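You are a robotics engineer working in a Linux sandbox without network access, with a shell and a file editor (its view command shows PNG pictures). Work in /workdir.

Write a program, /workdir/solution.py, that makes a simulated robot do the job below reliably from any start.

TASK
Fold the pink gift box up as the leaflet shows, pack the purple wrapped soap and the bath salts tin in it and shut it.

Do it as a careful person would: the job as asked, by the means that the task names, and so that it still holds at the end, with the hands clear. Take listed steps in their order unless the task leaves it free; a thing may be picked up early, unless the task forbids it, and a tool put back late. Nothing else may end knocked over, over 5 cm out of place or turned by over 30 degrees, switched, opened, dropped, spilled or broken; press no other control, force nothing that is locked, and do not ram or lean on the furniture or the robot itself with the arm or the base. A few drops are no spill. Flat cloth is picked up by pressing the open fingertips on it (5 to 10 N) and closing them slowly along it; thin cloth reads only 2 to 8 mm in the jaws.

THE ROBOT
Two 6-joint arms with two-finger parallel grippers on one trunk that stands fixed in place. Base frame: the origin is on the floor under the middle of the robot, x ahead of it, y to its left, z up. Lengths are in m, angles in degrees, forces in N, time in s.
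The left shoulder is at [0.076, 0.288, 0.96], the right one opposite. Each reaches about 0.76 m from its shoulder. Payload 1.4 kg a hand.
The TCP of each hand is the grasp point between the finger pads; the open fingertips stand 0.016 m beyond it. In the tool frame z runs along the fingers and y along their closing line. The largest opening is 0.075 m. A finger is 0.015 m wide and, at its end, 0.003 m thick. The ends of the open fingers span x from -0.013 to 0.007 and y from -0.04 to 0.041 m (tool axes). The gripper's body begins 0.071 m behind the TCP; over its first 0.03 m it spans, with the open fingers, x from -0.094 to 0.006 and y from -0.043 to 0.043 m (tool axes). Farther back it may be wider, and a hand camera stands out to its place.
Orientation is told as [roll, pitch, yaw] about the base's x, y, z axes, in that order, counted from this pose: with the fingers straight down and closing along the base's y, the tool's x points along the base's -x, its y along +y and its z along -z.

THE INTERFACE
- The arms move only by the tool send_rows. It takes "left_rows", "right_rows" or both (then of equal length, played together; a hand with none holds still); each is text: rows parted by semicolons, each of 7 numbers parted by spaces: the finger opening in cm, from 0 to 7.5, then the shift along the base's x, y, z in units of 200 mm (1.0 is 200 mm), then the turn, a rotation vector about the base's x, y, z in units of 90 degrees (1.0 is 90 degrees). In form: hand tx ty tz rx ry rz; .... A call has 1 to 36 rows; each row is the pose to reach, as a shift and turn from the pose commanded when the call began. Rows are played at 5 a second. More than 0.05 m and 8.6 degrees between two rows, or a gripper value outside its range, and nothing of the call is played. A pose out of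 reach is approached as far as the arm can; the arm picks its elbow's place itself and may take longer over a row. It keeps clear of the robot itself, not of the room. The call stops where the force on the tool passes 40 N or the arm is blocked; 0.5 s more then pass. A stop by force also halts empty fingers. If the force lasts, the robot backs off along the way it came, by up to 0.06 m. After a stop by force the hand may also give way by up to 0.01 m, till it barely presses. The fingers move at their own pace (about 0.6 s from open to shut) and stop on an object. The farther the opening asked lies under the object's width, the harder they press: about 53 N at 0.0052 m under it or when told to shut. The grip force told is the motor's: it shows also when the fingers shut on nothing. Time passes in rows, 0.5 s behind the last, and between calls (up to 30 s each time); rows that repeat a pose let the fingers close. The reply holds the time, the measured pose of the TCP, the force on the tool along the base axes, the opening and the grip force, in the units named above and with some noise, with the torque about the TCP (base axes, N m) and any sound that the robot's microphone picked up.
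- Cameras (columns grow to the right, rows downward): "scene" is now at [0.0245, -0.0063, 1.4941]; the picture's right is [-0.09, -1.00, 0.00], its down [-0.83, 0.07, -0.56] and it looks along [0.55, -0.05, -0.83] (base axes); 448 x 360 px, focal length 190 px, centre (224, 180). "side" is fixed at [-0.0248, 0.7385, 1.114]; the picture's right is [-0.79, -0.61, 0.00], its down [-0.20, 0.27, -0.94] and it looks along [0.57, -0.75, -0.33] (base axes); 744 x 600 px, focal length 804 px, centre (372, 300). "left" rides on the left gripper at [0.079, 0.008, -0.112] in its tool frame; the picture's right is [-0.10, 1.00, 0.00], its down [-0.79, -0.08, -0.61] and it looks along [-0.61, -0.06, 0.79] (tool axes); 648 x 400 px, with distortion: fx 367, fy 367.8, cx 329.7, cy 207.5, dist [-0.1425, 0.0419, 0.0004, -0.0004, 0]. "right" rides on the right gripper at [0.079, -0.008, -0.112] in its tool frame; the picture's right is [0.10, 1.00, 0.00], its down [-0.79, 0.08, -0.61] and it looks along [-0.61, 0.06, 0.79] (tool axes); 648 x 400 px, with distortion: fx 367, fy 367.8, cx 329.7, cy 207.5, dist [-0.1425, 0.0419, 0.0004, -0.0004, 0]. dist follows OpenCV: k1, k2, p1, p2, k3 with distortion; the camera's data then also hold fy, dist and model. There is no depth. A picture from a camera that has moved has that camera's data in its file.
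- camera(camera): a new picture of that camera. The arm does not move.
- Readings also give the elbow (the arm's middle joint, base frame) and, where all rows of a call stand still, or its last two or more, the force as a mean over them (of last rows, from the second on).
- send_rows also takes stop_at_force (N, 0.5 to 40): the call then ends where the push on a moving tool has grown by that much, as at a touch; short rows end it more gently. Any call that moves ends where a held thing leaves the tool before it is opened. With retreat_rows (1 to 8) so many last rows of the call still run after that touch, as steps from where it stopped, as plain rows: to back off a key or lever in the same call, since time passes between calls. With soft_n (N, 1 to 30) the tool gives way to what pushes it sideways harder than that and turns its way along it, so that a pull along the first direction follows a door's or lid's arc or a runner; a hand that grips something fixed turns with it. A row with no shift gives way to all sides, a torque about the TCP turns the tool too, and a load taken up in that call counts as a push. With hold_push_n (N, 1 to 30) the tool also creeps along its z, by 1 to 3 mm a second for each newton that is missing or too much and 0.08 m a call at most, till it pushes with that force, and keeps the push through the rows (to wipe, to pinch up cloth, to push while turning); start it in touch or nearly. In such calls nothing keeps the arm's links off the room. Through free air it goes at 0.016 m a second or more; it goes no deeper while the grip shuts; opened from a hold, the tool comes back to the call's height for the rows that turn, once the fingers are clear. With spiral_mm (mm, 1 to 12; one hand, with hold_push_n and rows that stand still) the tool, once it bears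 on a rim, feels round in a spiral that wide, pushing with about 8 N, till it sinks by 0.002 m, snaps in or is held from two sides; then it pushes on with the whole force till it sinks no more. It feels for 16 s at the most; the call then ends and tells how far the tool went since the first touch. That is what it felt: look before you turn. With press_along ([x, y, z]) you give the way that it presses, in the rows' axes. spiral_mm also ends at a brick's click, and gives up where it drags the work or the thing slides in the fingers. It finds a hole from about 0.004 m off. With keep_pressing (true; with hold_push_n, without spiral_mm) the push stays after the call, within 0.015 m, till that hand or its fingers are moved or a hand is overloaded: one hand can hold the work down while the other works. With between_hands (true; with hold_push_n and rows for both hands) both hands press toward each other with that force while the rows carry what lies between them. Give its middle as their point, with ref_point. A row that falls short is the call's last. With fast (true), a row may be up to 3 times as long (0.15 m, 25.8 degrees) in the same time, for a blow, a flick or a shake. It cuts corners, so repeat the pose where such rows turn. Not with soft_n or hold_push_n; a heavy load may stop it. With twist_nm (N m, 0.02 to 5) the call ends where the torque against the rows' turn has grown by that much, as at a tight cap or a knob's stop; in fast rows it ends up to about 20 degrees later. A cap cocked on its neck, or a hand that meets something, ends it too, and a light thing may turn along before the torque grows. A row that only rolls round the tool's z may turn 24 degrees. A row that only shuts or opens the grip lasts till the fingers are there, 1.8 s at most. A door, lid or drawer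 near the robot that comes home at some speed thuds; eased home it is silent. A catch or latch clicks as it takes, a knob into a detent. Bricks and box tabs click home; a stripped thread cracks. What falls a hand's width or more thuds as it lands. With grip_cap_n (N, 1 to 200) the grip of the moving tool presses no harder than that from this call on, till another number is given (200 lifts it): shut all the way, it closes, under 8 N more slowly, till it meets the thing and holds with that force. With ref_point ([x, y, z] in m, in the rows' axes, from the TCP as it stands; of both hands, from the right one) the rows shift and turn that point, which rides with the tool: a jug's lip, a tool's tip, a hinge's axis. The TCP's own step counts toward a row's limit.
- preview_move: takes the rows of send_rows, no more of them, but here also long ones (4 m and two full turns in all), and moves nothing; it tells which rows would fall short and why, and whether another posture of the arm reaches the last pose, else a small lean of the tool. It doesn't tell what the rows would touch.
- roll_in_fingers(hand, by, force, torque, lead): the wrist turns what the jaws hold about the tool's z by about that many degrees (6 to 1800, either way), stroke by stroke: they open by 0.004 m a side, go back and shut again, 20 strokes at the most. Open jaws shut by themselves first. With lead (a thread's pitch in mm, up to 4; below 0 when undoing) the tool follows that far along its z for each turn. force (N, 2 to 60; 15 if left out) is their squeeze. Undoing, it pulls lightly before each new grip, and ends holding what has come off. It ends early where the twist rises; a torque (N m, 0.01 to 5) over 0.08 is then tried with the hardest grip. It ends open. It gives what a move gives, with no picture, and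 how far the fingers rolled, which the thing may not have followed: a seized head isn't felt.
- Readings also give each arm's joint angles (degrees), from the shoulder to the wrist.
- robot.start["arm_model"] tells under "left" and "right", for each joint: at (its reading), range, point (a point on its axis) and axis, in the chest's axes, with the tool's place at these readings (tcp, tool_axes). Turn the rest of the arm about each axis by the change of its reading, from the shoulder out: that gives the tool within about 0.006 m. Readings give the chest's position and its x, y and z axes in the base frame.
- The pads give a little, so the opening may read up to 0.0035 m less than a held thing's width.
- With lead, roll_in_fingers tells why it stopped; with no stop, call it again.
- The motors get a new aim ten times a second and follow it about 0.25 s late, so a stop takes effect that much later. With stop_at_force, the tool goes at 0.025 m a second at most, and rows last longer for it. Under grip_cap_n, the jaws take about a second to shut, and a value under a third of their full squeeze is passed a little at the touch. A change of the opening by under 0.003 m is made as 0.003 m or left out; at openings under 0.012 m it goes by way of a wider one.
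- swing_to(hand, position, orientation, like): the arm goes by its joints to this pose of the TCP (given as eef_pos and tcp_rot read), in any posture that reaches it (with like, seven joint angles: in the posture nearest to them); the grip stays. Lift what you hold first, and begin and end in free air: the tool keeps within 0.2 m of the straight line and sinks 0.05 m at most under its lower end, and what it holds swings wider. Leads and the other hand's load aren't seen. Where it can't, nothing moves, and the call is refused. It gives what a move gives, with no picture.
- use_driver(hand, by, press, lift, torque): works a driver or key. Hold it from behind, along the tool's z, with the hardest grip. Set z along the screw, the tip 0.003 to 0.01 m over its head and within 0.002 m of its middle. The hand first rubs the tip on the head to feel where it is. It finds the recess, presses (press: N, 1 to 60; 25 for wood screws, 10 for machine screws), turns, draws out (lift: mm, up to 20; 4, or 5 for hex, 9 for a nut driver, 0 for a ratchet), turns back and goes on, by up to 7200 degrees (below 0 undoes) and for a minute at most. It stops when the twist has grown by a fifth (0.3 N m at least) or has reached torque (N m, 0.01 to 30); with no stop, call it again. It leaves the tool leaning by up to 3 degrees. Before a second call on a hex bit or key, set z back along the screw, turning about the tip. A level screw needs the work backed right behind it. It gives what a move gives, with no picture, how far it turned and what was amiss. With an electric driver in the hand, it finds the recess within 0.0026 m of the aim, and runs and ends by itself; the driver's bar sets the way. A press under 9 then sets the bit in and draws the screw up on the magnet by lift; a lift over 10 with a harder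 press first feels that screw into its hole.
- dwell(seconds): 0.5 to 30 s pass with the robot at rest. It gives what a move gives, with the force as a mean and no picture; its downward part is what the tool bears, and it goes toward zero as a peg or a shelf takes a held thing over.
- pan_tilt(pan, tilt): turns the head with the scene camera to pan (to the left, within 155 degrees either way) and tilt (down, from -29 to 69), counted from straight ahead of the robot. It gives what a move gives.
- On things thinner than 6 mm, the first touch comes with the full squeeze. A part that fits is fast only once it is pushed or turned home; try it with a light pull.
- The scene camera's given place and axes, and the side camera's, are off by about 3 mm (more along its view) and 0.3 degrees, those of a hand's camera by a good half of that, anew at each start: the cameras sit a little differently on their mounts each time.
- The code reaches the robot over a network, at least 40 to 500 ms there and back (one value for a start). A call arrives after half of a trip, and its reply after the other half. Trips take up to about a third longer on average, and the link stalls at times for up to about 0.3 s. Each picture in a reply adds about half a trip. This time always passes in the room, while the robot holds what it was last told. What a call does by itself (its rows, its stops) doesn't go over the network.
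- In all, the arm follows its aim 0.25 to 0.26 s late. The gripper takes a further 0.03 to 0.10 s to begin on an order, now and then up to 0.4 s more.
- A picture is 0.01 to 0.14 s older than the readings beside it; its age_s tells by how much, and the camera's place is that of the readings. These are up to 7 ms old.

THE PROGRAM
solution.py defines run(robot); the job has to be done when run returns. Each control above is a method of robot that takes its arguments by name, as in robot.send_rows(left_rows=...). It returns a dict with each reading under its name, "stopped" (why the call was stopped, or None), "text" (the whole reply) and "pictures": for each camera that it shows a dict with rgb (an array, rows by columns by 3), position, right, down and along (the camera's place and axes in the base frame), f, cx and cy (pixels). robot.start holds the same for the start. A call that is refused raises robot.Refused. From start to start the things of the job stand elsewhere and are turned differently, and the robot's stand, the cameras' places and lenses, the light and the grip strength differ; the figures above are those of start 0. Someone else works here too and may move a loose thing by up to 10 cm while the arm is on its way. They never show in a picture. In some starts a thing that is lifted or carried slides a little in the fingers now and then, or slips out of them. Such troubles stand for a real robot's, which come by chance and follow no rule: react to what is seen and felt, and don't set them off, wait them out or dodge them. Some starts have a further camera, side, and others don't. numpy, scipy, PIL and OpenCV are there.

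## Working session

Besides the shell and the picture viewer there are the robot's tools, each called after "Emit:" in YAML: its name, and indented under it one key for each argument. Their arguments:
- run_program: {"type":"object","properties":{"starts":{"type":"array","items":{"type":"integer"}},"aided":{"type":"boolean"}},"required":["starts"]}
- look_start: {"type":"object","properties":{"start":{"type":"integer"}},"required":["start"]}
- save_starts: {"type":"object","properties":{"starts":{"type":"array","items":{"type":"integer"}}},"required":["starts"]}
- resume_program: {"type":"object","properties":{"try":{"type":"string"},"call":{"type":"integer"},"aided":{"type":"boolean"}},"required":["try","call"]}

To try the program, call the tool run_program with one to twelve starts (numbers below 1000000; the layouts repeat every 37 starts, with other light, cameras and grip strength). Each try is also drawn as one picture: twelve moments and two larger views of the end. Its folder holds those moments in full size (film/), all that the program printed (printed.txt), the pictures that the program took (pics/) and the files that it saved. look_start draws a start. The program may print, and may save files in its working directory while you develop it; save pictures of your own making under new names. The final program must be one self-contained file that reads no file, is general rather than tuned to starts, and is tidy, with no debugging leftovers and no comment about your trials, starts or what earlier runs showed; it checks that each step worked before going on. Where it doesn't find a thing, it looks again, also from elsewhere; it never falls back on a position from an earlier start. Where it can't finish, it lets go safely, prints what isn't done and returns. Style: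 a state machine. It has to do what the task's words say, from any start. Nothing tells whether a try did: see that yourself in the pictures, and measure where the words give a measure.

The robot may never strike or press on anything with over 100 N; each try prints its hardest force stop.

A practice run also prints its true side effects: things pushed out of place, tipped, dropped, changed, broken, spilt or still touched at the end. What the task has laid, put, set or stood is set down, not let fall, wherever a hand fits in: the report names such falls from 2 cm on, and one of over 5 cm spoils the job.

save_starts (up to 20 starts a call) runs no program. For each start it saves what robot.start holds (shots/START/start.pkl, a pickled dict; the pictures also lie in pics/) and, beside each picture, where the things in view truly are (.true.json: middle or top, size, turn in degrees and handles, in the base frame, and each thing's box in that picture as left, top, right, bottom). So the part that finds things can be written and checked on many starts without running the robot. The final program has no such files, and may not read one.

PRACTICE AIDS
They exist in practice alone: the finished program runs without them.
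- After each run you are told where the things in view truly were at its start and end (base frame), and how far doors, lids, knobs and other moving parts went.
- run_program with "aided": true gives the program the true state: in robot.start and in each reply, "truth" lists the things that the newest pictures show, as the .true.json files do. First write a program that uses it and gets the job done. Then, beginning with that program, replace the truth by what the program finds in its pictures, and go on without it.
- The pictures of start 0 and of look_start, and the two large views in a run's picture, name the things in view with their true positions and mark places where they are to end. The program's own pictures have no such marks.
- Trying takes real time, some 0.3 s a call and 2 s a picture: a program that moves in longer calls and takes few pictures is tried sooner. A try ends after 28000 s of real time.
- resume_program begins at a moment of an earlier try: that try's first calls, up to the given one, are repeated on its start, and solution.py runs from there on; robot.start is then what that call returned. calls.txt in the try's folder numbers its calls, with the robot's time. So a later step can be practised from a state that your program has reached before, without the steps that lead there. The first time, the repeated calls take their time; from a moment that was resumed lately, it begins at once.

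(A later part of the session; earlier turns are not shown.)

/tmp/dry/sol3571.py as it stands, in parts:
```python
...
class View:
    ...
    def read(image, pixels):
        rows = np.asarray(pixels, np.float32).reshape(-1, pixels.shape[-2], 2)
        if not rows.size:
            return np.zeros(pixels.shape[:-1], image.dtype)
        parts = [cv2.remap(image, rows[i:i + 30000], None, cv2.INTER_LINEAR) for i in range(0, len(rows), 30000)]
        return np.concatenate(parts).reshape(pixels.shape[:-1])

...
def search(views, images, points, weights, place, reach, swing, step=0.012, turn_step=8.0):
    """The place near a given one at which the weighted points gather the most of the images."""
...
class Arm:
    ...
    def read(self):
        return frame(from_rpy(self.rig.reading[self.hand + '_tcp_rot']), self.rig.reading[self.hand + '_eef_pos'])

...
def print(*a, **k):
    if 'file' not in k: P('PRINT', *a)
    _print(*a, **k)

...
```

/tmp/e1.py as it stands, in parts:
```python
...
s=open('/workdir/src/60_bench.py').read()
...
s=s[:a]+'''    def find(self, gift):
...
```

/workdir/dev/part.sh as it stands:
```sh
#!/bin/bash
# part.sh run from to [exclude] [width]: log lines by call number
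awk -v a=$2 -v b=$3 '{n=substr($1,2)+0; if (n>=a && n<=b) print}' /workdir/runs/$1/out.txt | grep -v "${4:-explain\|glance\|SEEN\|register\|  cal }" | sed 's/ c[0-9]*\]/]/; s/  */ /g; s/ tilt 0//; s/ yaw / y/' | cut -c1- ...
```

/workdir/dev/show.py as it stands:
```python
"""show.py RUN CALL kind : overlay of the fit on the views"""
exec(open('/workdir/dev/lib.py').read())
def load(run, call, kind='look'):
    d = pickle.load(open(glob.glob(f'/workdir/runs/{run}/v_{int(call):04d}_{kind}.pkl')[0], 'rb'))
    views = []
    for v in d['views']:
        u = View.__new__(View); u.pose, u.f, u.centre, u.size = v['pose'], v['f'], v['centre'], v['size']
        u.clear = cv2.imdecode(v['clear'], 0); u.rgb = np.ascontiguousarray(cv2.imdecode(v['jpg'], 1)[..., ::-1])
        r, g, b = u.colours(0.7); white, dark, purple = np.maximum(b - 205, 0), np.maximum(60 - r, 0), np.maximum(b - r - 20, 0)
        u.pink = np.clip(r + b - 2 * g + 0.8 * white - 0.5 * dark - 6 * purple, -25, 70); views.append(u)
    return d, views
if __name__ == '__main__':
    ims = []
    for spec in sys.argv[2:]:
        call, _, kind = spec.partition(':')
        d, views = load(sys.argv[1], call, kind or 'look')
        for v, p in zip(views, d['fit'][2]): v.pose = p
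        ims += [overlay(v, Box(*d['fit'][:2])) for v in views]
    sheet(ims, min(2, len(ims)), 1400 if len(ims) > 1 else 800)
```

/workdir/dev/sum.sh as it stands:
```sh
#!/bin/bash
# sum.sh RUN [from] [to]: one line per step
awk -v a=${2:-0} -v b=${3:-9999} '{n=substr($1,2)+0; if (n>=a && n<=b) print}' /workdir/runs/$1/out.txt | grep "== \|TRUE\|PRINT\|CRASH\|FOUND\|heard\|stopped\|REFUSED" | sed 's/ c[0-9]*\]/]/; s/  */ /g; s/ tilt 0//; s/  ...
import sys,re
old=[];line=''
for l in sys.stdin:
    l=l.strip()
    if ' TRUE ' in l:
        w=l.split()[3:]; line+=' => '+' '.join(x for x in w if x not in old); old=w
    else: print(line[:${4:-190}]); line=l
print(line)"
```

```bash
cd /workdir && dev/sum.sh 097_start7 430 900 200
```

```text
 => 456,23,768 y1.0 tilt 41 fw=89 wt=88 iw=91 bw=41 rs=89 rfe=90 rbe=90 ls=91 lfe=90 lbe=90 lw=100
[433 t1500] == CARRY for right wing left right side f-1 t-0.23 y=0 c0 -> 540,120,768 y136.5 ba => 549,110,769 y135.0
[447 t1552]  right wing left f-1 t0 y=0 d8 m20 c0.14 => rw=22 lw=99
[458 t1586]  right wing right f-1 t0 y=0 d0 m36 c0.36 => 553,110,768 y136.0 rw=40
[473 t1633]  right wing right f-1 t0 y=0 d0 m28 c0.31 => 553,109,768 rw=92 ls=90
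[483 t1679]  flap right f1 t0 y=-24 d8 m20 c0.34 => 553,110,768 flap=21
[493 t1703]  flap right f1 t0 y=-24 d8 m20 c0.42 => flap=43
[502 t1726]  flap right f-1 t0 y=0 d0 m20 c0.12 => 554,110,768 flap=62
[513 t1776]  stand the box on its base left right side f-1 t-15 y=0 c0.13 => 567,123,721
[528 t1821] FOUND purple wrapped soap 574,-189,743 -68 | true [('582,-192,734', -67.0)]
[530 t1824] FOUND bath salts tin 497,-221,744 0 | true [('501,-220,734', -71.0)]
[530 t1824] == CARRY for pack the bath salts tin left right side f-1 t0 y=0 c0 -> 483,45,721 y150.7 fw= => 491,45,721 y151.0
[541 t1857]  pack the bath salts tin right roll=0 lean=0 cant=0 c0.13 hand=right half=1 end=0 => 489,45,721
[561 t1928] FOUND bath salts tin 455,60,744 0 packed | true [('457,57,733', 80.0)]
[561 t1928] == CARRY for pack the purple wrapped soap left right side f-1 t0 y=0 c0 -> 447,47,721 y150.3 fw= => 452,48,721 bw=40 rs=90
[572 t1964]  pack the purple wrapped soap right roll=180 lean=-12 cant=-12 c0.90 hand=right half=-1 end=-90 => 
[592 t2018] FOUND purple wrapped soap 473,34,743 60 packed | true [('476,33,733', -119.0)]
[592 t2018]  shut the lid left c0.17 | right f1 t0 y=0 c0.04 => 452,88,721 y142.0 bw=39 lid=46 flap=43 rs=89 lw=106
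[641 t2149]  shut the lid left c0.18 | right f1 t0 y=0 c0.03
[646 t2173] PRINT Setback: the box is not as it was
[658 t2215] PRINT Setback: the box is lost => 436,-74,721 y5.0 bw=47 lid=36 flap=26 lw=99
[664 t2238] == CARRY for back wall up right left side f1 t20 y=-0 c0.10 -> 452,11,721 y18.6 fw=9 => 457,1,721 y19.0
[674 t2289]  back wall up right c0.21 | left c0.10
[683 t2329] PRINT Setback: the box is not as it was
[695 t2356] PRINT Setback: the box is lost => 458,1,721 bw=3 lid=6 flap=29
[705 t2399]  back wall up right c0.21 | left c0.09 => bw=2 rbe=78 ls=89 lbe=80
[721 t2477]  back wall up right c0.20 | left c0.09 => 458,0,721 fw=90 wt=81 iw=98 rbe=80
[739 t2551]  back wall up right c0.20 | left c0.09 => bw=4 rbe=81 lbe=82
[755 t2621]  back wall up right c0.20 | left c0.09 => bw=2 rbe=77
[771 t2691]  back wall up right c0.18 | left c0.09 => 459,-1,721 wt=77 iw=102 lid=5 rbe=82 lbe=85
[788 t2767] == give_up
[788 t2767] PRINT Not done: back wall up and all that follows.
```

```bash
cd /workdir && dev/sum.sh 097_start5 150 900 200
```

```text
 => 428,158,722 y32.0 rs=80 rbe=87 ls=74
[165 t544]  left front ear right f1 t-95 y=-3 c0.12 | left right side f-1 t0 y=20 c0.04 => 427,157,722 lfe=63
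[183 t603] == CARRY for right front ear left left side f1 t-0 y=-0 c0 -> 410,113,721 y-28.1 rs => 405,117,722 y-28.0
[199 t656]  right front ear right f1 t85 y=3 c0.03 | left left side f-1 t-0 y=-20 c0.03 => 404,118,722 rfe=63 ls=75
[216 t711]  left back ear left f-1 t85 y=3 c0.01 | right right side f1 t-20 y=-25 c0.11 => 406,117,722 y-27.0 lbe=88
[235 t769]  roll the front wall in right f1 t0 y=0 c0.08 | left left side f-1 t-0 y=-20 c0.02
[296 t882] stopped: stopped in row 5 (right hand): the held thing left the tool; the commanded pose is now the => 423,134,722 y-24.0 fw=50 wt=30 rs=68 rfe=70 lfe=75
[345 t997] == CARRY for roll the front wall in left left side f-1 t-0 y=-0 c0 -> 427,9,721 y-24.1 fw=5 => 422,16,722 fw=46 rfe=68 lfe=73
[355 t1053]  roll the front wall in right f1 t0 y=0 c0.02 | left left side f1 t-40 y=-10 c0.64 => 426,19,722 y-23.0 fw=50 wt=28 rs=66 rfe=69 lfe=75
[420 t1193]  roll the front wall in right f1 t0 y=0 c0.03 | left left side f1 t-40 y=-10 c0.78 => 430,25,722 fw=13 wt=54 rs=68 rfe=66 lfe=66
[458 t1294]  roll the front wall in right f1 t0 y=0 c0.04 | left left side f1 t-40 y=-10 c0.73 => 430,28,722 wt=53 rs=73 rfe=54 lfe=64
[500 t1431]  roll the front wall in right f1 t0 y=0 c0.04 | left left side f1 t-40 y=-10 c0.23 => 431,31,722 y-24.0 rs=76 rfe=53 lfe=63
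[538 t1543]  roll the front wall in right f1 t0 y=0 c0.03 | left left side f1 t-40 y=-10 c0.24 => 432,33,722 fw=12 rs=71 rfe=55
[574 t1636]  roll the front wall in right f1 t0 y=0 c0.03 | left left side f1 t-40 y=-10 c0.33 => 434,35,722 rs=72 rfe=56
[614 t1770] == give_up
[614 t1770] PRINT Not done: roll the front wall in and all that follows.
```

```bash
cd /workdir && dev/sum.sh 097_start15 280 900 200; dev/sum.sh 097_start20 500 900 200
```

```text
 => 372,57,722 y-43.0 rs=79 rfe=63 rbe=88 ls=76 lfe=63 lbe=88
[290 t1060] == CARRY for roll the front wall in left left side f-1 t-0 y=-0 c0 -> 433,100,721 y-13.0 rs => 429,95,722 y-13.0
[301 t1106]  roll the front wall in right f1 t0 y=0 c0.05 | left left side f1 t-40 y=-20 c0.24
[322 t1168] stopped: stopped in row 4 (right hand): the held thing left the tool; the commanded pose is now the => 427,100,722 fw=90 wt=78 iw=101 rs=89 rfe=90 ls=89 lfe=90
[343 t1217]  click the front wall home left f1 t0 y=0 c0.04
[354 t1256] ['heard: click, click'] => wt=81 iw=98
[372 t1294] == CARRY for back wall up left right side f-1 t0 y=0 c0 -> 408,101,721 y17.2 fw= => 406,99,722 y17.0
[381 t1332]  back wall up right c0.25 | left c0.04 => 400,118,771 tilt 44 bw=44 rbe=91 lbe=91
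[396 t1403] == CARRY for left wing left right side f-1 t-1.81 y=0 c0.01 -> 404,121,771 y2.5 base => 404,117,771 y3.0
[407 t1442]  left wing left f1 t0 y=0 d8 m20 c0.06 => 404,116,771 43 bw=43 lw=18
[419 t1481]  left wing left f1 t0 y=0 d8 m28 c0.08 => 403,115,770 lw=50
[431 t1522]  left wing left f-1 t0 y=0 d0 m28 c0.15 => 404,115,770 lw=92
[446 t1580] == CARRY for right wing left right side f-1 t-1.22 y=0 c0.01 -> 493,125,770 y137.7 ba => 493,125,770 y138.0 42 bw=42
[457 t1636]  right wing left f-1 t0 y=-12 d8 m20 c0.10 => 493,126,770 rw=20
[470 t1680] == CARRY for roll the front wall in left right side f-1 t-1.24 y=0 c0.01 -> 527,-49,770 y63.2 bas => 526,-54,769 y63.0
[482 t1733]  click the front wall home right f1 t0 y=0 c0.03
[519 t1861] PRINT Setback: the box is lost
[535 t1962] PRINT Setback: the box is lost
[551 t2060] PRINT Setback: the box is lost
[566 t2159] PRINT Setback: the box is lost
[582 t2271] PRINT Setback: the box is lost
[598 t2384] PRINT Setback: the box is lost
[614 t2497] PRINT Setback: the box is lost
[630 t2610] PRINT Setback: the box is lost
[630 t2610] PRINT Not done: click the front wall home and all that follows.
 => 607,170,763 y132.0 tilt 35 fw=90 wt=82 iw=97 bw=35 rs=89 rfe=90 rbe=90 rw=19 ls=89 lfe=90 lbe=90 lw=86
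[502 t1649] == CARRY for right wing left right side f-1 t2.73 y=0 c0.01 -> 640,207,762 y101.0 ba => 641,216,763 y103.0
[511 t1676]  right wing left f-1 t0 y=0 d0 m36 c0.23 => 644,214,763 y104.0 36 bw=36 rw=37
[521 t1710]  right wing left f-1 t0 y=0 d0 m28 c0.22 => rw=88
[531 t1758]  flap left f1 t0 y=0 d8 m20 c0.07 => flap=19
[542 t1790]  flap left f1 t0 y=0 d8 m20 c0.12 => flap=40
[553 t1822]  flap left f1 t0 y=0 d0 m20 c0.03 => flap=63
[564 t1864] == CARRY for stand the box on its base left right side f-1 t2.23 y=0 c0.01 -> 588,199,763 y148.0 ba => 589,203,763 y148.0
[574 t1896]  stand the box on its base left right side f-1 t-15 y=0 c0.11 => 598,217,721
[585 t1930] FOUND purple wrapped soap 629,-163,743 -79 | true [('643,-156,734', -78.0)]
[587 t1938] FOUND bath salts tin 545,-176,744 0 | true [('558,-168,734', -82.0)]
[587 t1938] == CARRY for pack the bath salts tin left right side f1 t0 y=0 c0 -> 475,127,721 y-167.9 f => 481,137,722 y-167.0
[597 t1973]  pack the bath salts tin right roll=20 lean=-25 cant=0 c0.27 hand=right half=1 end=180 => 481,137,721
[619 t2056] FOUND bath salts tin 440,119,744 0 packed | true [('447,124,733', -89.0)]
[619 t2056]  draw the purple wrapped soap nearer right roll=0 f1 lean=40 c0.28 => 
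[629 t2106] FOUND purple wrapped soap 564,-179,743 -78 | true [('577,-171,734', -77.0)]
[629 t2106] PRINT Setback: no way to pack the purple wrapped soap => 
[630 t2106] PRINT Setback: no way to pack the purple wrapped soap => 
[631 t2106] PRINT Setback: no way to pack the purple wrapped soap => 
[632 t2106] PRINT Setback: no way to pack the purple wrapped soap => 
[633 t2106] PRINT Setback: no way to pack the purple wrapped soap => 
[634 t2106] PRINT Setback: no way to pack the purple wrapped soap => 
[635 t2106] PRINT Setback: no way to pack the purple wrapped soap => 
[636 t2106] == give_up
[636 t2106] PRINT Not done: pack the purple wrapped soap and all that follows.
```

```bash
cd /workdir && dev/part.sh 097_start7 592 660 "register\|  cal \|l miss.*p \|serv:541 r" 170 | head -60
```

```text
[592 t2018] FOUND purple wrapped soap 473,34,743 60 packed | true [('476,33,733', -119.0)]
[592 t2018] == WORK shut the lid left cost=0.17 | right flip=1 tilt=0 y=0 cost=0.04
[594 t2027] glance n 43/50 share 0.86 score 2223 missed [] view [ 0.5 0. -0.5 0.2 -0.2 -0.1] box 0,0
[597 t2041] glance n 15/21 share 0.71 score 1953 missed [] view [ 0.2 -0.3 0.2 -0. -0.2 -0.1] box 0,0
[598 t2043] do:175 l miss -1,-1,3 w0 F 6,0,-3 452,47,721
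[599 t2044] do:177 r miss 3,0,2 w75 F -4,0,1 fw=90
[601 t2053] do:179 r miss -4,-4,-14 w75 p 0,0,-2 F -4,-4,9 bw=90 lid=53 rbe=91 lbe=91
[602 t2056] do:180 l miss 0,0,3 w0 F 5,0,-1 fw=89
[618 t2074] do:188 r miss -1,-2,-23 w75 p -2,0,-3 F -3,-6,11 lid=59 flap=88
[619 t2075] sink:163 r miss -1,-3,-22 w75 p -2,0,-4 F -1,-6,12 lid=60 flap=87
[620 t2076] sink:163 r miss -1,-3,-22 w75 p -2,0,-5 F -2,-6,13 
[621 t2077] sink:163 r miss -1,-3,-21 w75 p -2,0,-6 F -1,-6,14 
[622 t2078] sink:163 r miss -1,-3,-21 w75 p -2,0,-7 F -2,-6,14 
[623 t2080] sink:163 r miss 0,-3,-20 w75 p -2,0,-8 F -2,-6,16 flap=86
[624 t2081] sink:163 r miss 0,-2,-20 w75 p -2,0,-9 F -2,-6,17 
[625 t2082] do:190 l miss 2,0,1 w0 F -1,-1,0 456,55,721 y=152.0 bw=85 lid=68 flap=62 rbe=89 lbe=90
[625 t2082] do:190 r miss -2,-5,-18 w74 p 0,1,-9 F -1,-3,17 
[626 t2084] do:191 r miss -7,-10,-27 w75 p 0,1,-2 F -3,-5,11 bw=90 lid=66 flap=60 rbe=90
[627 t2085] sink:163 r miss -7,-10,-27 w75 p 0,1,-4 F -3,-4,11 
[628 t2086] sink:163 r miss -6,-10,-26 w75 p 0,1,-4 F -2,-2,13 
[629 t2088] sink:163 r miss -6,-10,-26 w75 p 0,1,-6 F -1,-3,14 
[630 t2089] sink:163 r miss -6,-10,-25 w75 p 0,1,-6 F -2,-2,14 
[631 t2090] sink:163 r miss -6,-10,-25 w75 p 0,1,-8 F -2,-3,16 flap=59
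[632 t2091] sink:163 r miss -6,-10,-25 w75 p 0,1,-8 F 0,-1,17 
[633 t2092] sink:163 r miss -5,-10,-25 w75 p 0,1,-10 F -1,-2,18 
[635 t2125] do:194 r miss 2,-1,1 w75 F 2,1,0 456,56,721 bw=83 lid=52 flap=58
[637 t2134] explain 1 n 68/85 share 0.80 score 1747 missed ['lid'] | 446,92,722 y141.8 fw=90 wt=86 iw=93 bw=40 lid=105 flap=96 rs=89 rfe=90 rbe=89 rw=93 ls=89 lfe=90 lbe=
[639 t2144] explain 2 n 177/193 share 0.92 score 3935 missed [] | 447,92,722 y141.8 fw=90 wt=86 iw=93 bw=39 lid=44 flap=54 rs=89 rfe=90 rbe=89 rw=93 ls=89 lfe=90 lbe=90 l
[641 t2149] explain 3 n 325/361 share 0.90 score 7512 missed [] | 447,92,722 y141.9 fw=89 wt=86 iw=93 bw=39 lid=45 flap=53 rs=88 rfe=90 rbe=89 rw=93 ls=89 lfe=90 lbe=90 l
[641 t2149] SEEN 447,92,721 y141.9 fw=90 wt=86 iw=93 bw=39 lid=45 flap=53 rs=89 rfe=90 rbe=89 rw=93 ls=89 lfe=90 lbe=90 lw=100
[641 t2149] TRUE 452,88,721 y142.0 fw=89 wt=88 iw=91 bw=39 lid=46 flap=43 rs=89 rfe=90 rbe=90 rw=92 ls=90 lfe=90 lbe=90 lw=106
[641 t2149] == WORK shut the lid left cost=0.18 | right flip=1 tilt=0 y=0 cost=0.03
[644 t2165] glance n 0/14 share 0.00 score 227 missed ['ls'] view [ 0. 0. 0. 0. 0. -0.] box 0,0
[644 t2165] glance n 6/17 share 0.35 score 788 missed [] view [-10.5 6.9 -4.3 0.6 0.7 -0.1] box 0,0
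[646 t2173] glance n 4/56 share 0.07 score -2283 missed ['bw', 'lid', 'flap'] view [ 0.4 0. 0.7 0.1 -0.2 -0.1] box 0,0
[646 t2173] glance n 4/50 share 0.08 score -2344 missed ['bw', 'lid'] view [-1. -3.4 -2.5 -0.2 0.2 -0.2] box 0,0
[646 t2173] PRINT Setback: the box is not as it was
[648 t2179] explain 1 n 6/75 share 0.08 score 980 missed ['bw', 'rs', 'ls', 'lw'] | 467,66,721 y156.9 fw=90 wt=86 iw=93 bw=36 lid=43 flap=23 rs=89 rfe=90 rbe=89 rw=93 ls=
[650 t2183] explain 2 n 46/220 share 0.21 score 2662 missed ['base', 'bw', 'lid', 'rs', 'ls', 'lw'] | 457,-54,721 y118.8 fw=89 wt=86 iw=93 bw=68 lid=60 flap=64 rs=89 rfe=
[652 t2195] explain 3 n 60/291 share 0.21 score 2733 missed ['base', 'bw', 'lid', 'rs', 'ls', 'lw'] | 455,-51,721 y118.7 fw=90 wt=86 iw=93 bw=72 lid=55 flap=73 rs=89 rfe=
[654 t2200] explain 4 n 74/383 share 0.19 score 5136 missed ['base', 'fw', 'rs', 'rfe', 'rw', 'ls', 'lbe', 'lw'] | 438,-55,722 y-166.0 fw=89 wt=86 iw=93 bw=9 lid=29 flap=
[656 t2208] explain 4 n 94/460 share 0.20 score 4496 missed ['base', 'fw', 'lid', 'rs', 'rfe', 'rw', 'ls', 'lbe', 'lw'] | 435,-48,722 y-171.8 fw=89 wt=86 iw=93 bw=6 lid=3
[658 t2215] explain 4 n 53/406 share 0.13 score 3016 missed ['fw', 'bw', 'lid', 'flap', 'rs', 'rfe', 'rw', 'ls', 'lbe', 'lw'] | 442,-44,721 y-165.1 fw=89 wt=86 iw=93 bw=9
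[658 t2215] PRINT Setback: the box is lost
```

```bash
cd /workdir && cat dev/st.py; sed -n '634,647p' runs/097_start7/calls.txt | cut -c1-260; python3 dev/show.py 097_start7 641 644:glance
```

```text
"""helpers: load a saved state with the current sources"""
import glob, sys, os
text = '\n\n'.join(open(f).read() for f in sorted(glob.glob('/workdir/src/[1-9]*.py')))
exec(compile(text, 'all', 'exec'))
np.set_printoptions(precision=2, suppress=True, linewidth=200)
def P(*a): _print(*a)
def state(run, call):
    DEV.robot = SimpleNamespace(start={})
    job, calls, truth = Loader(io.BytesIO(zlib.decompress(open(f'/workdir/runs/{run}/state_{call:04d}.bin', 'rb').read()))).load()
    DEV.job, DEV.truth = job, truth
    return job, job.bench
CONFIG['save'] = 0
634 2122.8 s dwell
635 2125.3 s send_rows
636 2133.8 s send_rows
637 2134.1 s camera
638 2144.1 s send_rows
639 2144.3 s camera
640 2148.8 s send_rows
641 2149.0 s camera
642 2158.7 s send_rows
643 2165.4 s send_rows
644 2165.6 s camera
645 2173.4 s send_rows
646 2173.6 s camera
647 2178.8 s send_rows
```

View /workdir/view/a.png

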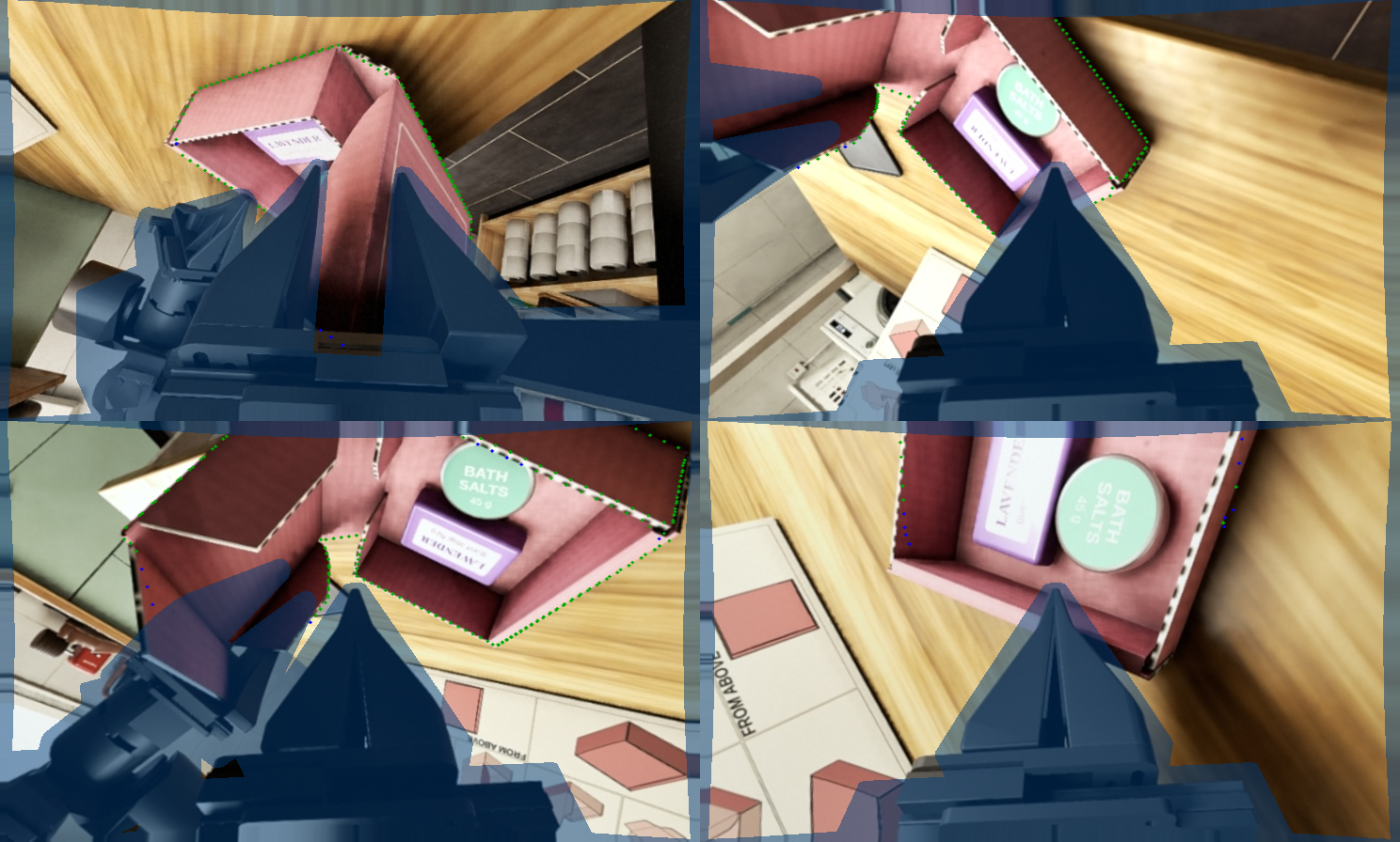

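```bash
cd /workdir && for k in 0 12 17; do grep -h "do:179 r\|do:188 r\|do:191 r" runs/097_start$k/out.txt | cut -c1-120; done; dev/part.sh 097_start5 235 345 "register\|  cal \|explain" 150 | head -75
```

```text
[564 t1877 c257]     do:179 r miss -3,-2,-3 w75 p 0,0,-2 F -1,-2,2 bw=90 lid=61
[578 t1895 c258]     do:188 r miss 1,1,-3 w75 p 0,2,-3 F -2,-4,4 bw=87 lid=80 flap=124
[586 t1904 c258]     do:191 r miss 2,2,3 w75 p 0,1,-2 F -1,-2,2 bw=90 lid=92 flap=88
[601 t2149 c252]     do:179 r miss -3,-4,-3 w74 p 0,0,-2 F -2,0,1 y=163.0 bw=90 lid=60
[616 t2172 c252]     do:188 r miss 1,3,3 w74 p 1,1,-3 F -3,-3,4 375,62,721 bw=87 lid=84 flap=92
[618 t2176 c252]     do:191 r miss 1,1,1 w74 p 0,1,-2 F -3,-3,3 bw=89 lid=91 flap=89 rbe=90 lbe=91
[235 t769] SEEN 411,115,721 y-27.6 rs=81 rfe=62 rbe=87 ls=76 lfe=63 lbe=89
[235 t769] TRUE 406,117,722 y-27.0 rs=80 rfe=63 rbe=87 ls=75 lfe=63 lbe=88
[235 t769] == WORK roll the front wall in right flip=1 tilt=0 y=0 cost=0.08 | left side=left side flip=-1 tilt=-0.00 y=-20.00 cost=0.02
[238 t783] glance n 67/78 share 0.86 score 3368 missed ['flap'] view [ 0.7 0.3 -0.1 0.2 -0. 0.1] box 0,0
[239 t784] take:528 l miss 4,0,2 w28 F 0,-1,0 
[240 t785] sett:806 l miss -1,-1,0 w28 F -2,-1,-2 
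[241 t787] take:530 l miss -1,-1,0 w2 F 0,0,0 ls=76
[242 t788] do:848 l miss 2,-2,0 w2 p 0,0,-2 F 3,-1,0 404,118,722 ls=73
[244 t796] glance n 83/97 share 0.86 score 2465 missed [] view [ 1.5 -0.4 1.3 0.4 -0.1 -0.4] box -1,0
[245 t798] do:857 l miss 2,-2,1 w2 p 0,0,-2 F -3,0,4 403,119,733 y=-28.0 t=9 bw=9 ls=74
[246 t801] do:858 r miss 4,7,5 w0 F -3,-3,2 404,120,733 y=-27.0 fw=-2
[247 t803] do:859 l miss 3,-3,1 w2 p 0,0,-10 F 1,1,9 405,120,727 t=4 fw=8 wt=4 iw=4 ls=77 bw=0
[248 t806] do:860 r miss -3,-4,0 w0 p 1,2,1 F -5,-6,-1 406,121,724 y=-26.0 t=1 fw=71 wt=8 iw=8 rs=69 rfe=82 ls=74 lfe=83
[249 t808] do:861 l miss 1,-3,1 w2 p 0,0,-10 F -1,2,9 406,121,722 t=0 fw=72 iw=7 ls=90 lfe=88
[250 t811] do:862 r miss 0,1,-4 w55 p 0,0,-5 F 0,-2,8 406,121,721 fw=90 wt=65 iw=14 rs=82 rfe=108 ls=89 lfe=90
[251 t813] do:867 r miss 2,0,-12 w55 p 0,0,-5 F 3,0,10 wt=68 rs=83 rfe=109
[252 t814] do:870 r miss 1,1,-1 w55 p 0,0,-2 F -2,-1,1 wt=66 iw=10 rfe=103
[253 t815] do:867 r miss 3,0,-12 w55 p 0,0,-5 F -1,-3,9 wt=70 iw=11 rs=84 rfe=104
[254 t816] do:870 r miss 1,0,2 w55 p 0,0,-2 F -2,0,2 iw=10 rfe=102
[255 t818] do:867 r miss 4,-1,-11 w55 p 0,0,-8 F 0,-2,11 wt=71 iw=11 rs=85 rfe=103
[256 t819] do:870 r miss 4,1,0 w55 p 0,0,-2 F -2,-2,1 fw=88 iw=9 rfe=96
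[257 t821] do:867 r miss 9,-3,-7 w55 p 0,0,-12 F 0,-2,15 fw=90 wt=76 iw=11 rs=87 rfe=99
[258 t822] do:870 r miss 7,0,4 w55 p 0,0,-2 F -2,-2,0 fw=88 iw=9 rfe=94
[259 t824] do:867 r miss 16,-3,-4 w55 p 0,0,-16 F 0,-2,19 fw=87 wt=84 iw=10 rs=88 rfe=93 ls=90 lfe=89
[260 t826] do:867 r miss 16,-4,-15 w52 p 0,0,-5 F 2,-1,11 fw=86 wt=86 iw=9 rfe=92
[261 t827] do:870 r miss 11,-1,-4 w55 p 0,0,-2 F 3,3,1 wt=83 iw=8 rfe=89
[262 t828] do:867 r miss 13,-4,-17 w52 p 0,0,-5 F 2,0,12 wt=85 rfe=90
[263 t829] do:870 r miss 6,-1,-6 w55 p 0,0,-2 F -4,-4,1 wt=81 iw=7 rfe=89
[264 t831] do:867 r miss 12,-7,-15 w52 p 0,0,-8 F -3,-4,13 fw=85 wt=85 iw=9
[265 t832] do:870 r miss 9,-4,-3 w55 p 0,0,-2 F -1,0,2 wt=84 iw=8
[266 t834] do:867 r miss 15,-8,-13 w52 p 0,0,-12 F 0,-2,17 fw=84 wt=88 iw=9
[267 t835] do:870 r miss 9,-3,-3 w55 p 0,0,-2 F 1,1,1 fw=83 wt=86 iw=8
[268 t837] do:867 r miss 17,-6,-10 w52 p 0,0,-16 F 2,-2,20 wt=92 iw=9 rs=89
[269 t838] do:870 r miss 12,-2,-1 w55 p 0,0,-2 F -1,-1,2 y=-27.0 fw=82 wt=90 iw=8 rs=88
[270 t841] do:867 r miss 21,-6,-8 w52 p 0,0,-20 F 1,-2,23 406,121,722 wt=92 iw=13 rs=90
[271 t843] do:870 r miss 10,-1,-2 w55 p 0,0,-2 F 5,5,1 406,121,721 fw=81 wt=90 iw=7 rs=89
[272 t844] do:867 r miss 12,-4,-25 w44 p 0,0,-5 F -3,-4,14 fw=80 wt=92 iw=8
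[273 t846] do:870 r miss 10,-4,-10 w54 p 0,0,-2 F 0,0,3 
[274 t847] do:867 r miss 11,-5,-26 w44 p 0,0,-5 F -1,-1,14 
[275 t848] do:870 r miss 9,-5,-10 w54 p 0,0,-2 F -1,-1,4 iw=7
[276 t850] do:867 r miss 10,-6,-25 w44 p 0,0,-8 F 2,0,18 fw=79 iw=8
[277 t851] do:870 r miss 9,0,-11 w54 p 0,0,-2 F -4,-4,2 fw=69 wt=57 rs=81 rfe=85 lfe=88 iw=0
[278 t853] do:867 r miss 14,3,-24 w44 p 0,0,-12 F -2,-3,22 wt=73 rs=80
[279 t854] do:870 r miss 14,3,-9 w54 p 0,0,-2 F -1,1,3 fw=64 wt=59 rfe=83
[280 t856] do:867 r miss 19,8,-22 w45 p 0,0,-16 F 2,-1,24 fw=62 wt=66
[281 t857] do:870 r miss 14,6,-8 w54 p 0,0,-2 F 0,0,2 407,121,721 fw=61 wt=58 rs=79 rfe=82
[282 t860] do:867 r miss 23,12,-18 w44 p 0,0,-20 F 2,-2,28 fw=57 wt=68 rs=78 rfe=80
[283 t862] do:870 r miss 21,8,-5 w54 p 0,0,-2 F -5,-5,2 407,121,722 fw=56 wt=60 rfe=79
[284 t863] do:867 r miss 19,9,-33 w37 p 0,0,-5 F 0,-1,18 408,122,721 y=-26.0 fw=61 wt=71 rs=77 rfe=81
[285 t864] do:870 r miss 20,8,-16 w49 p 0,0,-2 F -6,-7,4 fw=59 wt=63 rs=76 rfe=80
[286 t866] do:867 r miss 21,9,-33 w38 p 0,0,-5 F 1,0,20 fw=61 wt=72
[287 t867] do:870 r miss 21,8,-16 w50 p 0,0,-2 F 4,2,5 fw=58 wt=62 rfe=79
[288 t869] do:867 r miss 23,10,-31 w37 p 0,0,-8 F 2,1,22 408,123,721 fw=59 wt=75 rs=75
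[289 t870] do:870 r miss 23,8,-16 w49 p 0,0,-2 F -9,-7,4 409,123,721 fw=58 wt=63
[290 t872] do:867 r miss 26,10,-31 w38 p 0,0,-12 F 1,-1,24 fw=57 wt=72 rs=74 rfe=78
[291 t873] do:870 r miss 22,8,-16 w50 p 0,0,-2 F -2,-3,5 fw=58 wt=62 rs=73
[292 t875] do:867 r miss 30,13,-28 w37 p 0,0,-16 F 0,-1,27 fw=53 wt=74 rfe=75 lfe=87
[293 t876] do:870 r miss 26,9,-14 w50 p 0,0,-2 F -8,-7,5 411,124,721 fw=54 wt=64 rs=71
[294 t879] do:867 r miss 37,16,-23 w37 p 0,0,-20 F 0,-1,30 fw=46 wt=76 rfe=70
[295 t881] do:870 r miss 35,12,-9 w49 p 0,0,-2 F 0,-1,7 413,126,721 y=-25.0 fw=45 wt=64 rs=70 rfe=68 ls=89 lfe=86
[296 t882] stopped: stopped in row 5 (right hand): the held thing left the tool; the commanded pose is now the
[298 t884] do:871 r miss 35,19,-14 w19 F -6,-3,7 413,127,721 y=-26.0 fw=59 wt=55 rs=68 rfe=75 lfe=87
[299 t886] tuck:767 r miss 27,11,-15 w18 F 0,0,6 fw=67 wt=46 rfe=79 lfe=88
[300 t888] tuck:768 r miss 15,2,-20 w3 F -4,-5,8 419,130,723 y=-24.0 t=1 fw=84 wt=11 iw=-3 rfe=87 lfe=89
[301 t890] tuck:771 r miss 16,2,-15 w3 p 0,0,-20 F -5,-8,23 419,131,721 t=0 iw=-2
[302 t892] tuck:773 r miss 17,3,-15 w4 p 0,0,-20 F -4,-7,23 fw=83 wt=13
[303 t893] tuck:773 r miss 18,4,-15 w4 p 0,0,-20 F -2,-4,23 fw=81 wt=15 rfe=86
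[304 t894] tuck:773 r miss 19,5,-14 w5 p 0,0,-20 F 0,-4,24 fw=79 wt=19 rfe=85
[305 t896] tuck:774 r miss -1,0,-4 w5 F 4,3,2 fw=78
[306 t899] tuck:767 r miss 20,4,-28 w18 F -4,-6,10 fw=70 wt=28 rfe=81 lfe=90 iw=0
[307 t906] tuck:768 r miss 21,4,-27 w5 F -7,-7,10 fw=77 wt=22 iw=-3 rfe=84 lfe=89
[308 t908] tuck:771 r miss 22,4,-23 w5 p 0,0,-20 F -3,-6,30 wt=23
[309 t909] tuck:773 r miss 23,5,-23 w5 p 0,0,-20 F -3,-5,30 fw=76
[310 t911] tuck:773 r miss 23,4,-23 w5 p 0,0,-20 F -3,-4,30 
[311 t912] tuck:773 r miss 22,1,-23 w5 p 0,0,-20 F -4,-7,29 fw=80 wt=18 iw=-4 rfe=86
```

```bash
cd /workdir && dev/part.sh 097_start5 355 385 "register\|  cal \|explain" 150 | head -34; echo ...; dev/part.sh 097_start5 420 445 "register\|  cal \|explain" 150 | head -24;  echo ...; dev/part.sh 097_start5 458 480 "register\|  cal \|explain" 150 | head -22
```

```text
[355 t1053] SEEN 426,11,721 y-24.5 fw=49 wt=16 iw=13 rs=69 rfe=68 rbe=86 ls=76 lfe=78 lbe=88
[355 t1053] TRUE 422,16,722 y-24.0 fw=46 wt=30 rs=68 rfe=68 rbe=87 ls=75 lfe=73 lbe=88
[355 t1053] == WORK roll the front wall in right flip=1 tilt=0 y=0 cost=0.02 | left side=left side flip=1 tilt=-40.00 y=-10.00 cost=0.64
[358 t1074] glance n 56/61 share 0.92 score 2843 missed [] view [ 0.4 0.5 -0.2 0. 0.2 0.1] box 0,0
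[359 t1075] take:528 l miss 1,-1,1 w28 F 0,0,0 
[360 t1076] sett:806 l miss -1,0,0 w28 F 3,0,-3 
[361 t1078] take:530 l miss 0,0,0 w2 F 0,-1,0 423,15,722 ls=74 lfe=72
[362 t1079] do:848 l miss 0,-1,0 w2 p 0,0,-2 F 3,0,1 423,16,722 ls=73
[364 t1084] glance n 83/101 share 0.82 score 1568 missed [] view [ 0.8 -1.3 0.9 0.3 -0.3 -0.5] box 0,1
[365 t1087] do:858 r miss 0,0,1 w0 F 0,-1,2 422,16,722
[366 t1089] do:859 l miss 2,-2,2 w2 p 0,0,-10 F 0,1,8 
[367 t1092] do:860 r miss -6,-8,-4 w0 p 1,2,1 F -5,-3,1 fw=65 wt=37 rfe=78 lfe=80
[368 t1094] do:861 l miss 0,-3,2 w2 p 0,0,-10 F -3,1,11 422,16,721 wt=38 ls=89 lfe=88
[369 t1097] do:862 r miss 5,13,8 w55 p 0,0,-5 F -2,-2,3 fw=58 wt=42 rfe=75 lfe=87
[370 t1098] do:867 r miss 10,22,7 w55 p 0,0,-5 F -2,-4,5 fw=44 wt=50 iw=2 rfe=67 lfe=86
[371 t1100] do:867 r miss 9,19,11 w52 p 0,0,-5 F -1,-1,1 fw=54 wt=35 rfe=72 lfe=87 iw=0
[372 t1101] do:867 r miss 13,22,6 w45 p 0,0,-5 F -3,-5,5 fw=56 wt=36 rfe=73
[373 t1102] do:867 r miss 17,31,2 w37 p 0,0,-5 F -2,-3,7 fw=45 wt=49 rfe=66 lfe=86
[374 t1104] do:871 r miss 9,17,-5 w19 F 1,0,3 422,17,721 fw=72 wt=34 rs=66 rfe=81 lfe=88
[375 t1105] tuck:767 r miss 6,14,-4 w19 F 2,1,2 wt=32
[376 t1107] tuck:768 r miss 1,6,-8 w2 F 1,1,1 423,17,722 y=-23.0 fw=90 wt=5 iw=-2 rfe=91 lfe=90
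[377 t1109] tuck:771 r miss 2,7,-5 w2 p 0,0,-20 F -3,-3,21 423,17,721 rfe=90
[378 t1110] tuck:773 r miss 2,7,-5 w3 p 0,0,-20 F -2,-2,21 wt=6
[379 t1112] tuck:773 r miss 2,7,-5 w3 p 0,0,-20 F -3,-2,20 
[380 t1113] tuck:773 r miss 2,7,-5 w3 p 0,0,-20 F -1,-2,22 424,17,721
[381 t1115] tuck:774 r miss -1,1,-3 w3 F 2,2,0 fw=89 wt=7
[382 t1117] tuck:767 r miss 4,8,-17 w18 F -4,-6,10 fw=77 wt=21 rfe=84 lfe=89 iw=0
[383 t1119] tuck:768 r miss 2,4,-19 w2 F -4,-4,10 424,18,721 fw=90 wt=5 iw=-2 rfe=91 lfe=90
[384 t1121] tuck:771 r miss 2,5,-17 w2 p 0,0,-20 F -1,-3,29 
[385 t1123] tuck:773 r miss 2,5,-16 w2 p 0,0,-20 F -4,-4,29 
...
[420 t1193] SEEN 429,15,721 y-23.9 fw=51 wt=14 iw=16 rs=68 rfe=69 rbe=86 ls=74 lfe=75 lbe=89
[420 t1193] TRUE 426,19,722 y-23.0 fw=50 wt=28 rs=66 rfe=69 rbe=87 ls=75 lfe=75 lbe=88
[420 t1193] == WORK roll the front wall in right flip=1 tilt=0 y=0 cost=0.03 | left side=left side flip=1 tilt=-40.00 y=-10.00 cost=0.78
[424 t1217] glance n 55/60 share 0.92 score 2769 missed [] view [-0.1 1. 0.4 0.1 0.1 0.2] box 0,-1
[425 t1219] take:528 l miss 3,-1,3 w28 F 1,1,0 
[426 t1220] sett:806 l miss 2,-2,3 w28 F 0,0,-2 
[427 t1222] take:530 l miss 0,-1,2 w2 F 0,-1,0 425,19,722 y=-24.0 fw=49 rfe=68 ls=74 lfe=74
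[428 t1222] do:848 l miss 1,-1,2 w2 p 0,0,-2 F 3,0,-1 424,19,722 ls=73 lfe=73
[430 t1228] glance n 83/98 share 0.85 score 1569 missed [] view [ 1.2 -1.7 1.2 0.2 -0.4 -0.6] box -1,1
[431 t1231] do:858 r miss 0,-1,1 w0 F -1,-1,2 423,20,722 fw=48
[432 t1232] do:859 l miss 3,-4,4 w2 p 0,0,-10 F 2,0,8 
[433 t1236] do:860 r miss -6,-8,-3 w0 p 1,2,1 F -2,-2,-1 423,20,721 fw=67 wt=35 rfe=79 lfe=82
[434 t1238] do:861 l miss 2,-4,3 w2 p 0,0,-10 F -2,-1,11 ls=90 lfe=88
[435 t1241] do:862 r miss 5,14,8 w55 p 0,0,-5 F -1,-2,4 fw=59 wt=40 rs=67 rfe=75
[436 t1242] do:867 r miss 8,21,4 w55 p 0,0,-5 F 1,-2,6 fw=50 wt=45 rfe=70 lfe=87
[437 t1244] do:867 r miss 13,30,5 w52 p 0,0,-5 F 0,-5,7 fw=33 wt=62 iw=3 rfe=66 lfe=85
[438 t1245] do:867 r miss 18,40,7 w45 p 0,0,-5 F 0,-5,6 423,21,721 fw=17 wt=77 iw=5 lfe=81
[439 t1246] do:867 r miss 21,43,6 w37 p 0,0,-5 F -1,-5,7 423,22,721 y=-23.0 fw=12 wt=80 iw=6 lfe=78
[440 t1248] do:871 r miss 20,44,5 w19 F 1,-3,1 424,24,721 fw=19 iw=2 rfe=64 ls=89 lfe=79
[441 t1249] tuck:767 r miss 17,41,4 w19 F 1,-3,1 fw=20 wt=77 lfe=80
[442 t1251] tuck:768 r miss 19,46,2 w2 F 1,-5,2 425,26,721 fw=19 wt=80 iw=0
[443 t1253] tuck:771 r miss 22,49,20 w2 p 0,0,-20 F 1,-5,12 wt=96 iw=4 rs=68 rfe=66 ls=90 lfe=66 fw=0
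[444 t1254] tuck:773 r miss 22,49,20 w3 p 0,0,-20 F 0,-6,13 wt=95 iw=5
[445 t1256] tuck:773 r miss 22,49,20 w3 p 0,0,-20 F 1,-4,12 
...
[458 t1294] SEEN 432,22,721 y-23.3 fw=17 wt=29 iw=20 rs=68 rfe=66 rbe=87 ls=76 lfe=65 lbe=88
[458 t1294] TRUE 430,25,722 y-23.0 fw=13 wt=54 rs=68 rfe=66 rbe=87 ls=75 lfe=66 lbe=88
[458 t1294] == WORK roll the front wall in right flip=1 tilt=0 y=0 cost=0.04 | left side=left side flip=1 tilt=-40.00 y=-10.00 cost=0.73
[462 t1322] glance n 49/60 share 0.82 score 2598 missed [] view [-0. 0.6 0. 0. 0.2 0. ] box 0,0
[463 t1324] take:528 l miss 3,-1,3 w28 F 0,1,0 
[464 t1325] sett:806 l miss 1,-2,1 w28 F 2,0,-1 
[465 t1326] take:530 l miss -1,0,0 w2 F 1,0,0 429,25,722 ls=76
[466 t1327] do:848 l miss 1,-1,0 w2 p 0,0,-2 F 3,0,1 429,27,722 y=-22.0 ls=73
[468 t1333] glance n 84/99 share 0.85 score 1797 missed ['wt'] view [ 1.1 -1.6 1. 0.3 -0.3 -0.5] box -1,1
[469 t1335] do:857 l miss 1,-3,2 w2 p 0,0,-2 F -4,-1,5 428,29,733 y=-23.0 t=9 bw=9 ls=74
[470 t1337] do:858 r miss 0,0,2 w0 F -2,-2,2 
[471 t1339] do:859 l miss 3,-3,2 w2 p 0,0,-10 F 2,0,8 427,27,721 t=0 ls=73 bw=0
[472 t1343] do:860 r miss -9,-12,-5 w0 p 1,2,1 F -4,-2,0 427,28,721 fw=24
[473 t1345] do:861 l miss 2,-3,2 w2 p 0,0,-10 F -3,2,11 fw=7 ls=89 lfe=63
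[474 t1348] do:862 r miss 1,4,16 w55 p 0,0,-5 F 0,0,-1 
[475 t1349] do:867 r miss 3,6,15 w55 p 0,0,-5 F 0,0,2 
[476 t1350] do:867 r miss 4,6,15 w52 p 0,0,-5 F 0,-1,2 
[477 t1352] do:867 r miss 9,10,18 w44 p 0,0,-5 F -2,-2,1 
[478 t1353] do:867 r miss 8,10,9 w37 p 0,0,-5 F -2,-1,3 rs=70 rfe=64
[479 t1354] do:871 r miss -2,2,2 w18 F 3,3,-2 428,28,721 y=-22.0 rs=72 rfe=65 lfe=64
[480 t1356] tuck:767 r miss -2,2,2 w18 F 3,3,-1 
```

```bash
cd /workdir && cat > dev/rolls.py <<'EOF'
import sys,glob,re
for r in sys.argv[1:]:
  for f in sorted(glob.glob(f'/workdir/runs/{r}*/out.txt')):
    L=open(f).read().splitlines(); 
    for i,l in enumerate(L):
        if 'WORK roll' in l:
            pre=[x for x in L[:i] if 'TRUE' in x][-1]
            j=next((k for k in range(i,len(L)) if 'TRUE' in L[k]),len(L)-1)
            seg=L[i:j]; 
            t=next((k for k,x in enumerate(seg) if ' tuck:' in x),len(seg))
            ps=[re.search(r' p -?\d+,-?\d+,(-\d+)',x) for x in seg[:t] if re.search(r'w(5\d|4\d|3\d) p',x)]
            ps=[-int(p[1]) for p in ps if p and p[1]!='-2']
            g=lambda s,ks:' '.join(w for w in s.split() if w.split('=')[0] in ks)
            print(f.split('/')[-2][:],l.split(']')[0].split()[0][1:],'yaw',pre.split('yaw ')[1].split()[0],l.split('in ')[1].replace('cost','c').replace('flip','f').replace('tilt','t').replace('side=','').replace('.00','')[:62],'|',g(pre,('fw','rs','ls')),'|',','.join(map(str,ps[:14])),'|',g(L[j],('fw','wt','iw')),'click'*any('click' in x and 'heard' in x for x in seg))
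EOF
python3 dev/rolls.py 096 097
```

```text
096_start13 257 yaw 31.0 right f=1 t=-30 y=-15 c=0.64 | left right side f=1 t=0 y=20 c= | rs=79 ls=78 | 5,5,5,5,5 | fw=90 wt=72 iw=107 
096_start15 266 yaw -13.0 right f=1 t=0 y=0 c=0.03 | left left side f=1 t=-40 y=-20 c=0. | rs=77 ls=76 | 5,5,5,5,5 | fw=90 wt=83 iw=96 click
096_start21 244 yaw -18.0 right f=1 t=0 y=0 c=0.04 | left left side f=1 t=-40 y=-20 c=0. | rs=76 ls=76 | 5,5,5,5,5 | fw=90 wt=80 iw=99 click
096_start22 293 yaw 159.0 left f=-1 t=0 y=0 c=0.08 | right left side f=1 t=-40 y=-20 c=0 | rs=79 ls=68 | 5,5,5,5,5 | fw=90 wt=80 iw=99 click
096_start26 271 yaw 20.0 right f=1 t=-30 y=-15 c=0.63 | left right side f=1 t=0 y=20 c= | rs=80 ls=71 | 5,5,5,5,5 | fw=90 wt=73 iw=106 
096_start28 269 yaw -156.0 left f=-1 t=0 y=0 c=0 | right right side f=-1 t=40 y=20 c=0.22 | rs=79 ls=72 | 5,5,5,5,5 | fw=90 wt=80 iw=99 click
096_start3 235 yaw 46.0 right f=1 t=-30 y=-30 c=0.81 | left right side f=-1 t=20 y=20  | rs=76 ls=78 | 5,5,5,5,5 | fw=90 wt=74 iw=104 
096_start8 286 yaw 11.0 right f=1 t=-30 y=-15 c=0.64 | left right side f=1 t=0 y=20 c= | rs=78 ls=76 | 5,5,5,5,5 | fw=90 wt=78 iw=101 
096_start8 397 yaw 12.0 right f=1 t=-30 y=-15 c=0.64 | left right side f=1 t=0 y=20 c= | fw=43 rs=78 ls=78 | 5,5,5,5,5 | fw=12 wt=39 iw=60 
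096_start8 474 yaw 9.0 right f=1 t=-30 y=-15 c=0.62 | left right side f=1 t=20 y=10 c | fw=13 rs=79 ls=68 | 5,5,5,5 | fw=39 wt=29 iw=96 
097_start0 269 yaw -3.0 right f=1 t=0 y=0 c=0.04 | left left side f=1 t=-40 y=-10 c=0. | rs=74 ls=78 | 5,5,5,5,5 | fw=90 wt=81 iw=98 click
097_start12 274 yaw 12.0 right f=1 t=-30 y=-15 c=0.62 | left right side f=1 t=0 y=20 c= | rs=79 ls=78 | 5,5,5,5,5 | fw=90 wt=74 iw=105 
097_start15 301 yaw -13.0 right f=1 t=0 y=0 c=0.05 | left left side f=1 t=-40 y=-20 c=0. | rs=79 ls=76 | 5,5,5,5,5 | fw=90 wt=78 iw=101 
097_start17 263 yaw -13.0 right f=1 t=0 y=0 c=0.26 | left left side f=1 t=-40 y=-20 c=0. | rs=77 ls=80 | 5,5,5,5,5 | fw=90 wt=80 iw=99 click
097_start20 266 yaw 27.0 right f=1 t=-30 y=-30 c=0.74 | left right side f=-1 t=40 y=10  | rs=80 ls=78 | 5,5,5,5,5 | fw=50 wt=48 iw=62 
097_start20 305 yaw 27.0 right f=1 t=-30 y=-30 c=0.74 | left right side f=-1 t=20 y=20  | fw=50 rs=82 ls=82 | 5,5,5,5 | fw=90 wt=78 iw=101 
097_start34 223 yaw -35.0 right f=-1 t=30 y=15 c=0.66 | left left side f=-1 t=-0 y=-20 c | rs=77 ls=78 | 5,5,5,5,5 | fw=90 wt=76 iw=102 
097_start5 235 yaw -27.0 right f=1 t=0 y=0 c=0.08 | left left side f=-1 t=-0 y=-20 c=0. | rs=80 ls=75 | 5,5,5,8,12,16,5,5,8,12,16,20,5,5 | fw=50 wt=30 
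097_start5 355 yaw -24.0 right f=1 t=0 y=0 c=0.02 | left left side f=1 t=-40 y=-10 c=0. | fw=46 rs=68 ls=75 | 5,5,5,5,5 | fw=50 wt=28 
097_start5 420 yaw -23.0 right f=1 t=0 y=0 c=0.03 | left left side f=1 t=-40 y=-10 c=0. | fw=50 rs=66 ls=75 | 5,5,5,5,5 | fw=13 wt=54 
097_start5 458 yaw -23.0 right f=1 t=0 y=0 c=0.04 | left left side f=1 t=-40 y=-10 c=0. | fw=13 rs=68 ls=75 | 5,5,5,5,5 | fw=13 wt=53 
097_start5 500 yaw -23.0 right f=1 t=0 y=0 c=0.04 | left left side f=1 t=-40 y=-10 c=0. | fw=13 rs=73 ls=75 | 5,5,5,5,5 | fw=13 wt=53 
097_start5 538 yaw -24.0 right f=1 t=0 y=0 c=0.03 | left left side f=1 t=-40 y=-10 c=0. | fw=13 rs=76 ls=75 | 5,5,5,5,5 | fw=12 wt=53 
097_start5 574 yaw -24.0 right f=1 t=0 y=0 c=0.03 | left left side f=1 t=-40 y=-10 c=0. | fw=12 rs=71 ls=75 | 5,5,5,5,5 | fw=12 wt=53 
097_start7 277 yaw -29.0 right f=1 t=0 y=0 c=0.02 | left left side f=1 t=-40 y=-10 c=0. | rs=82 ls=77 | 5,5,5,5,5 | fw=90 wt=80 iw=99 click
```

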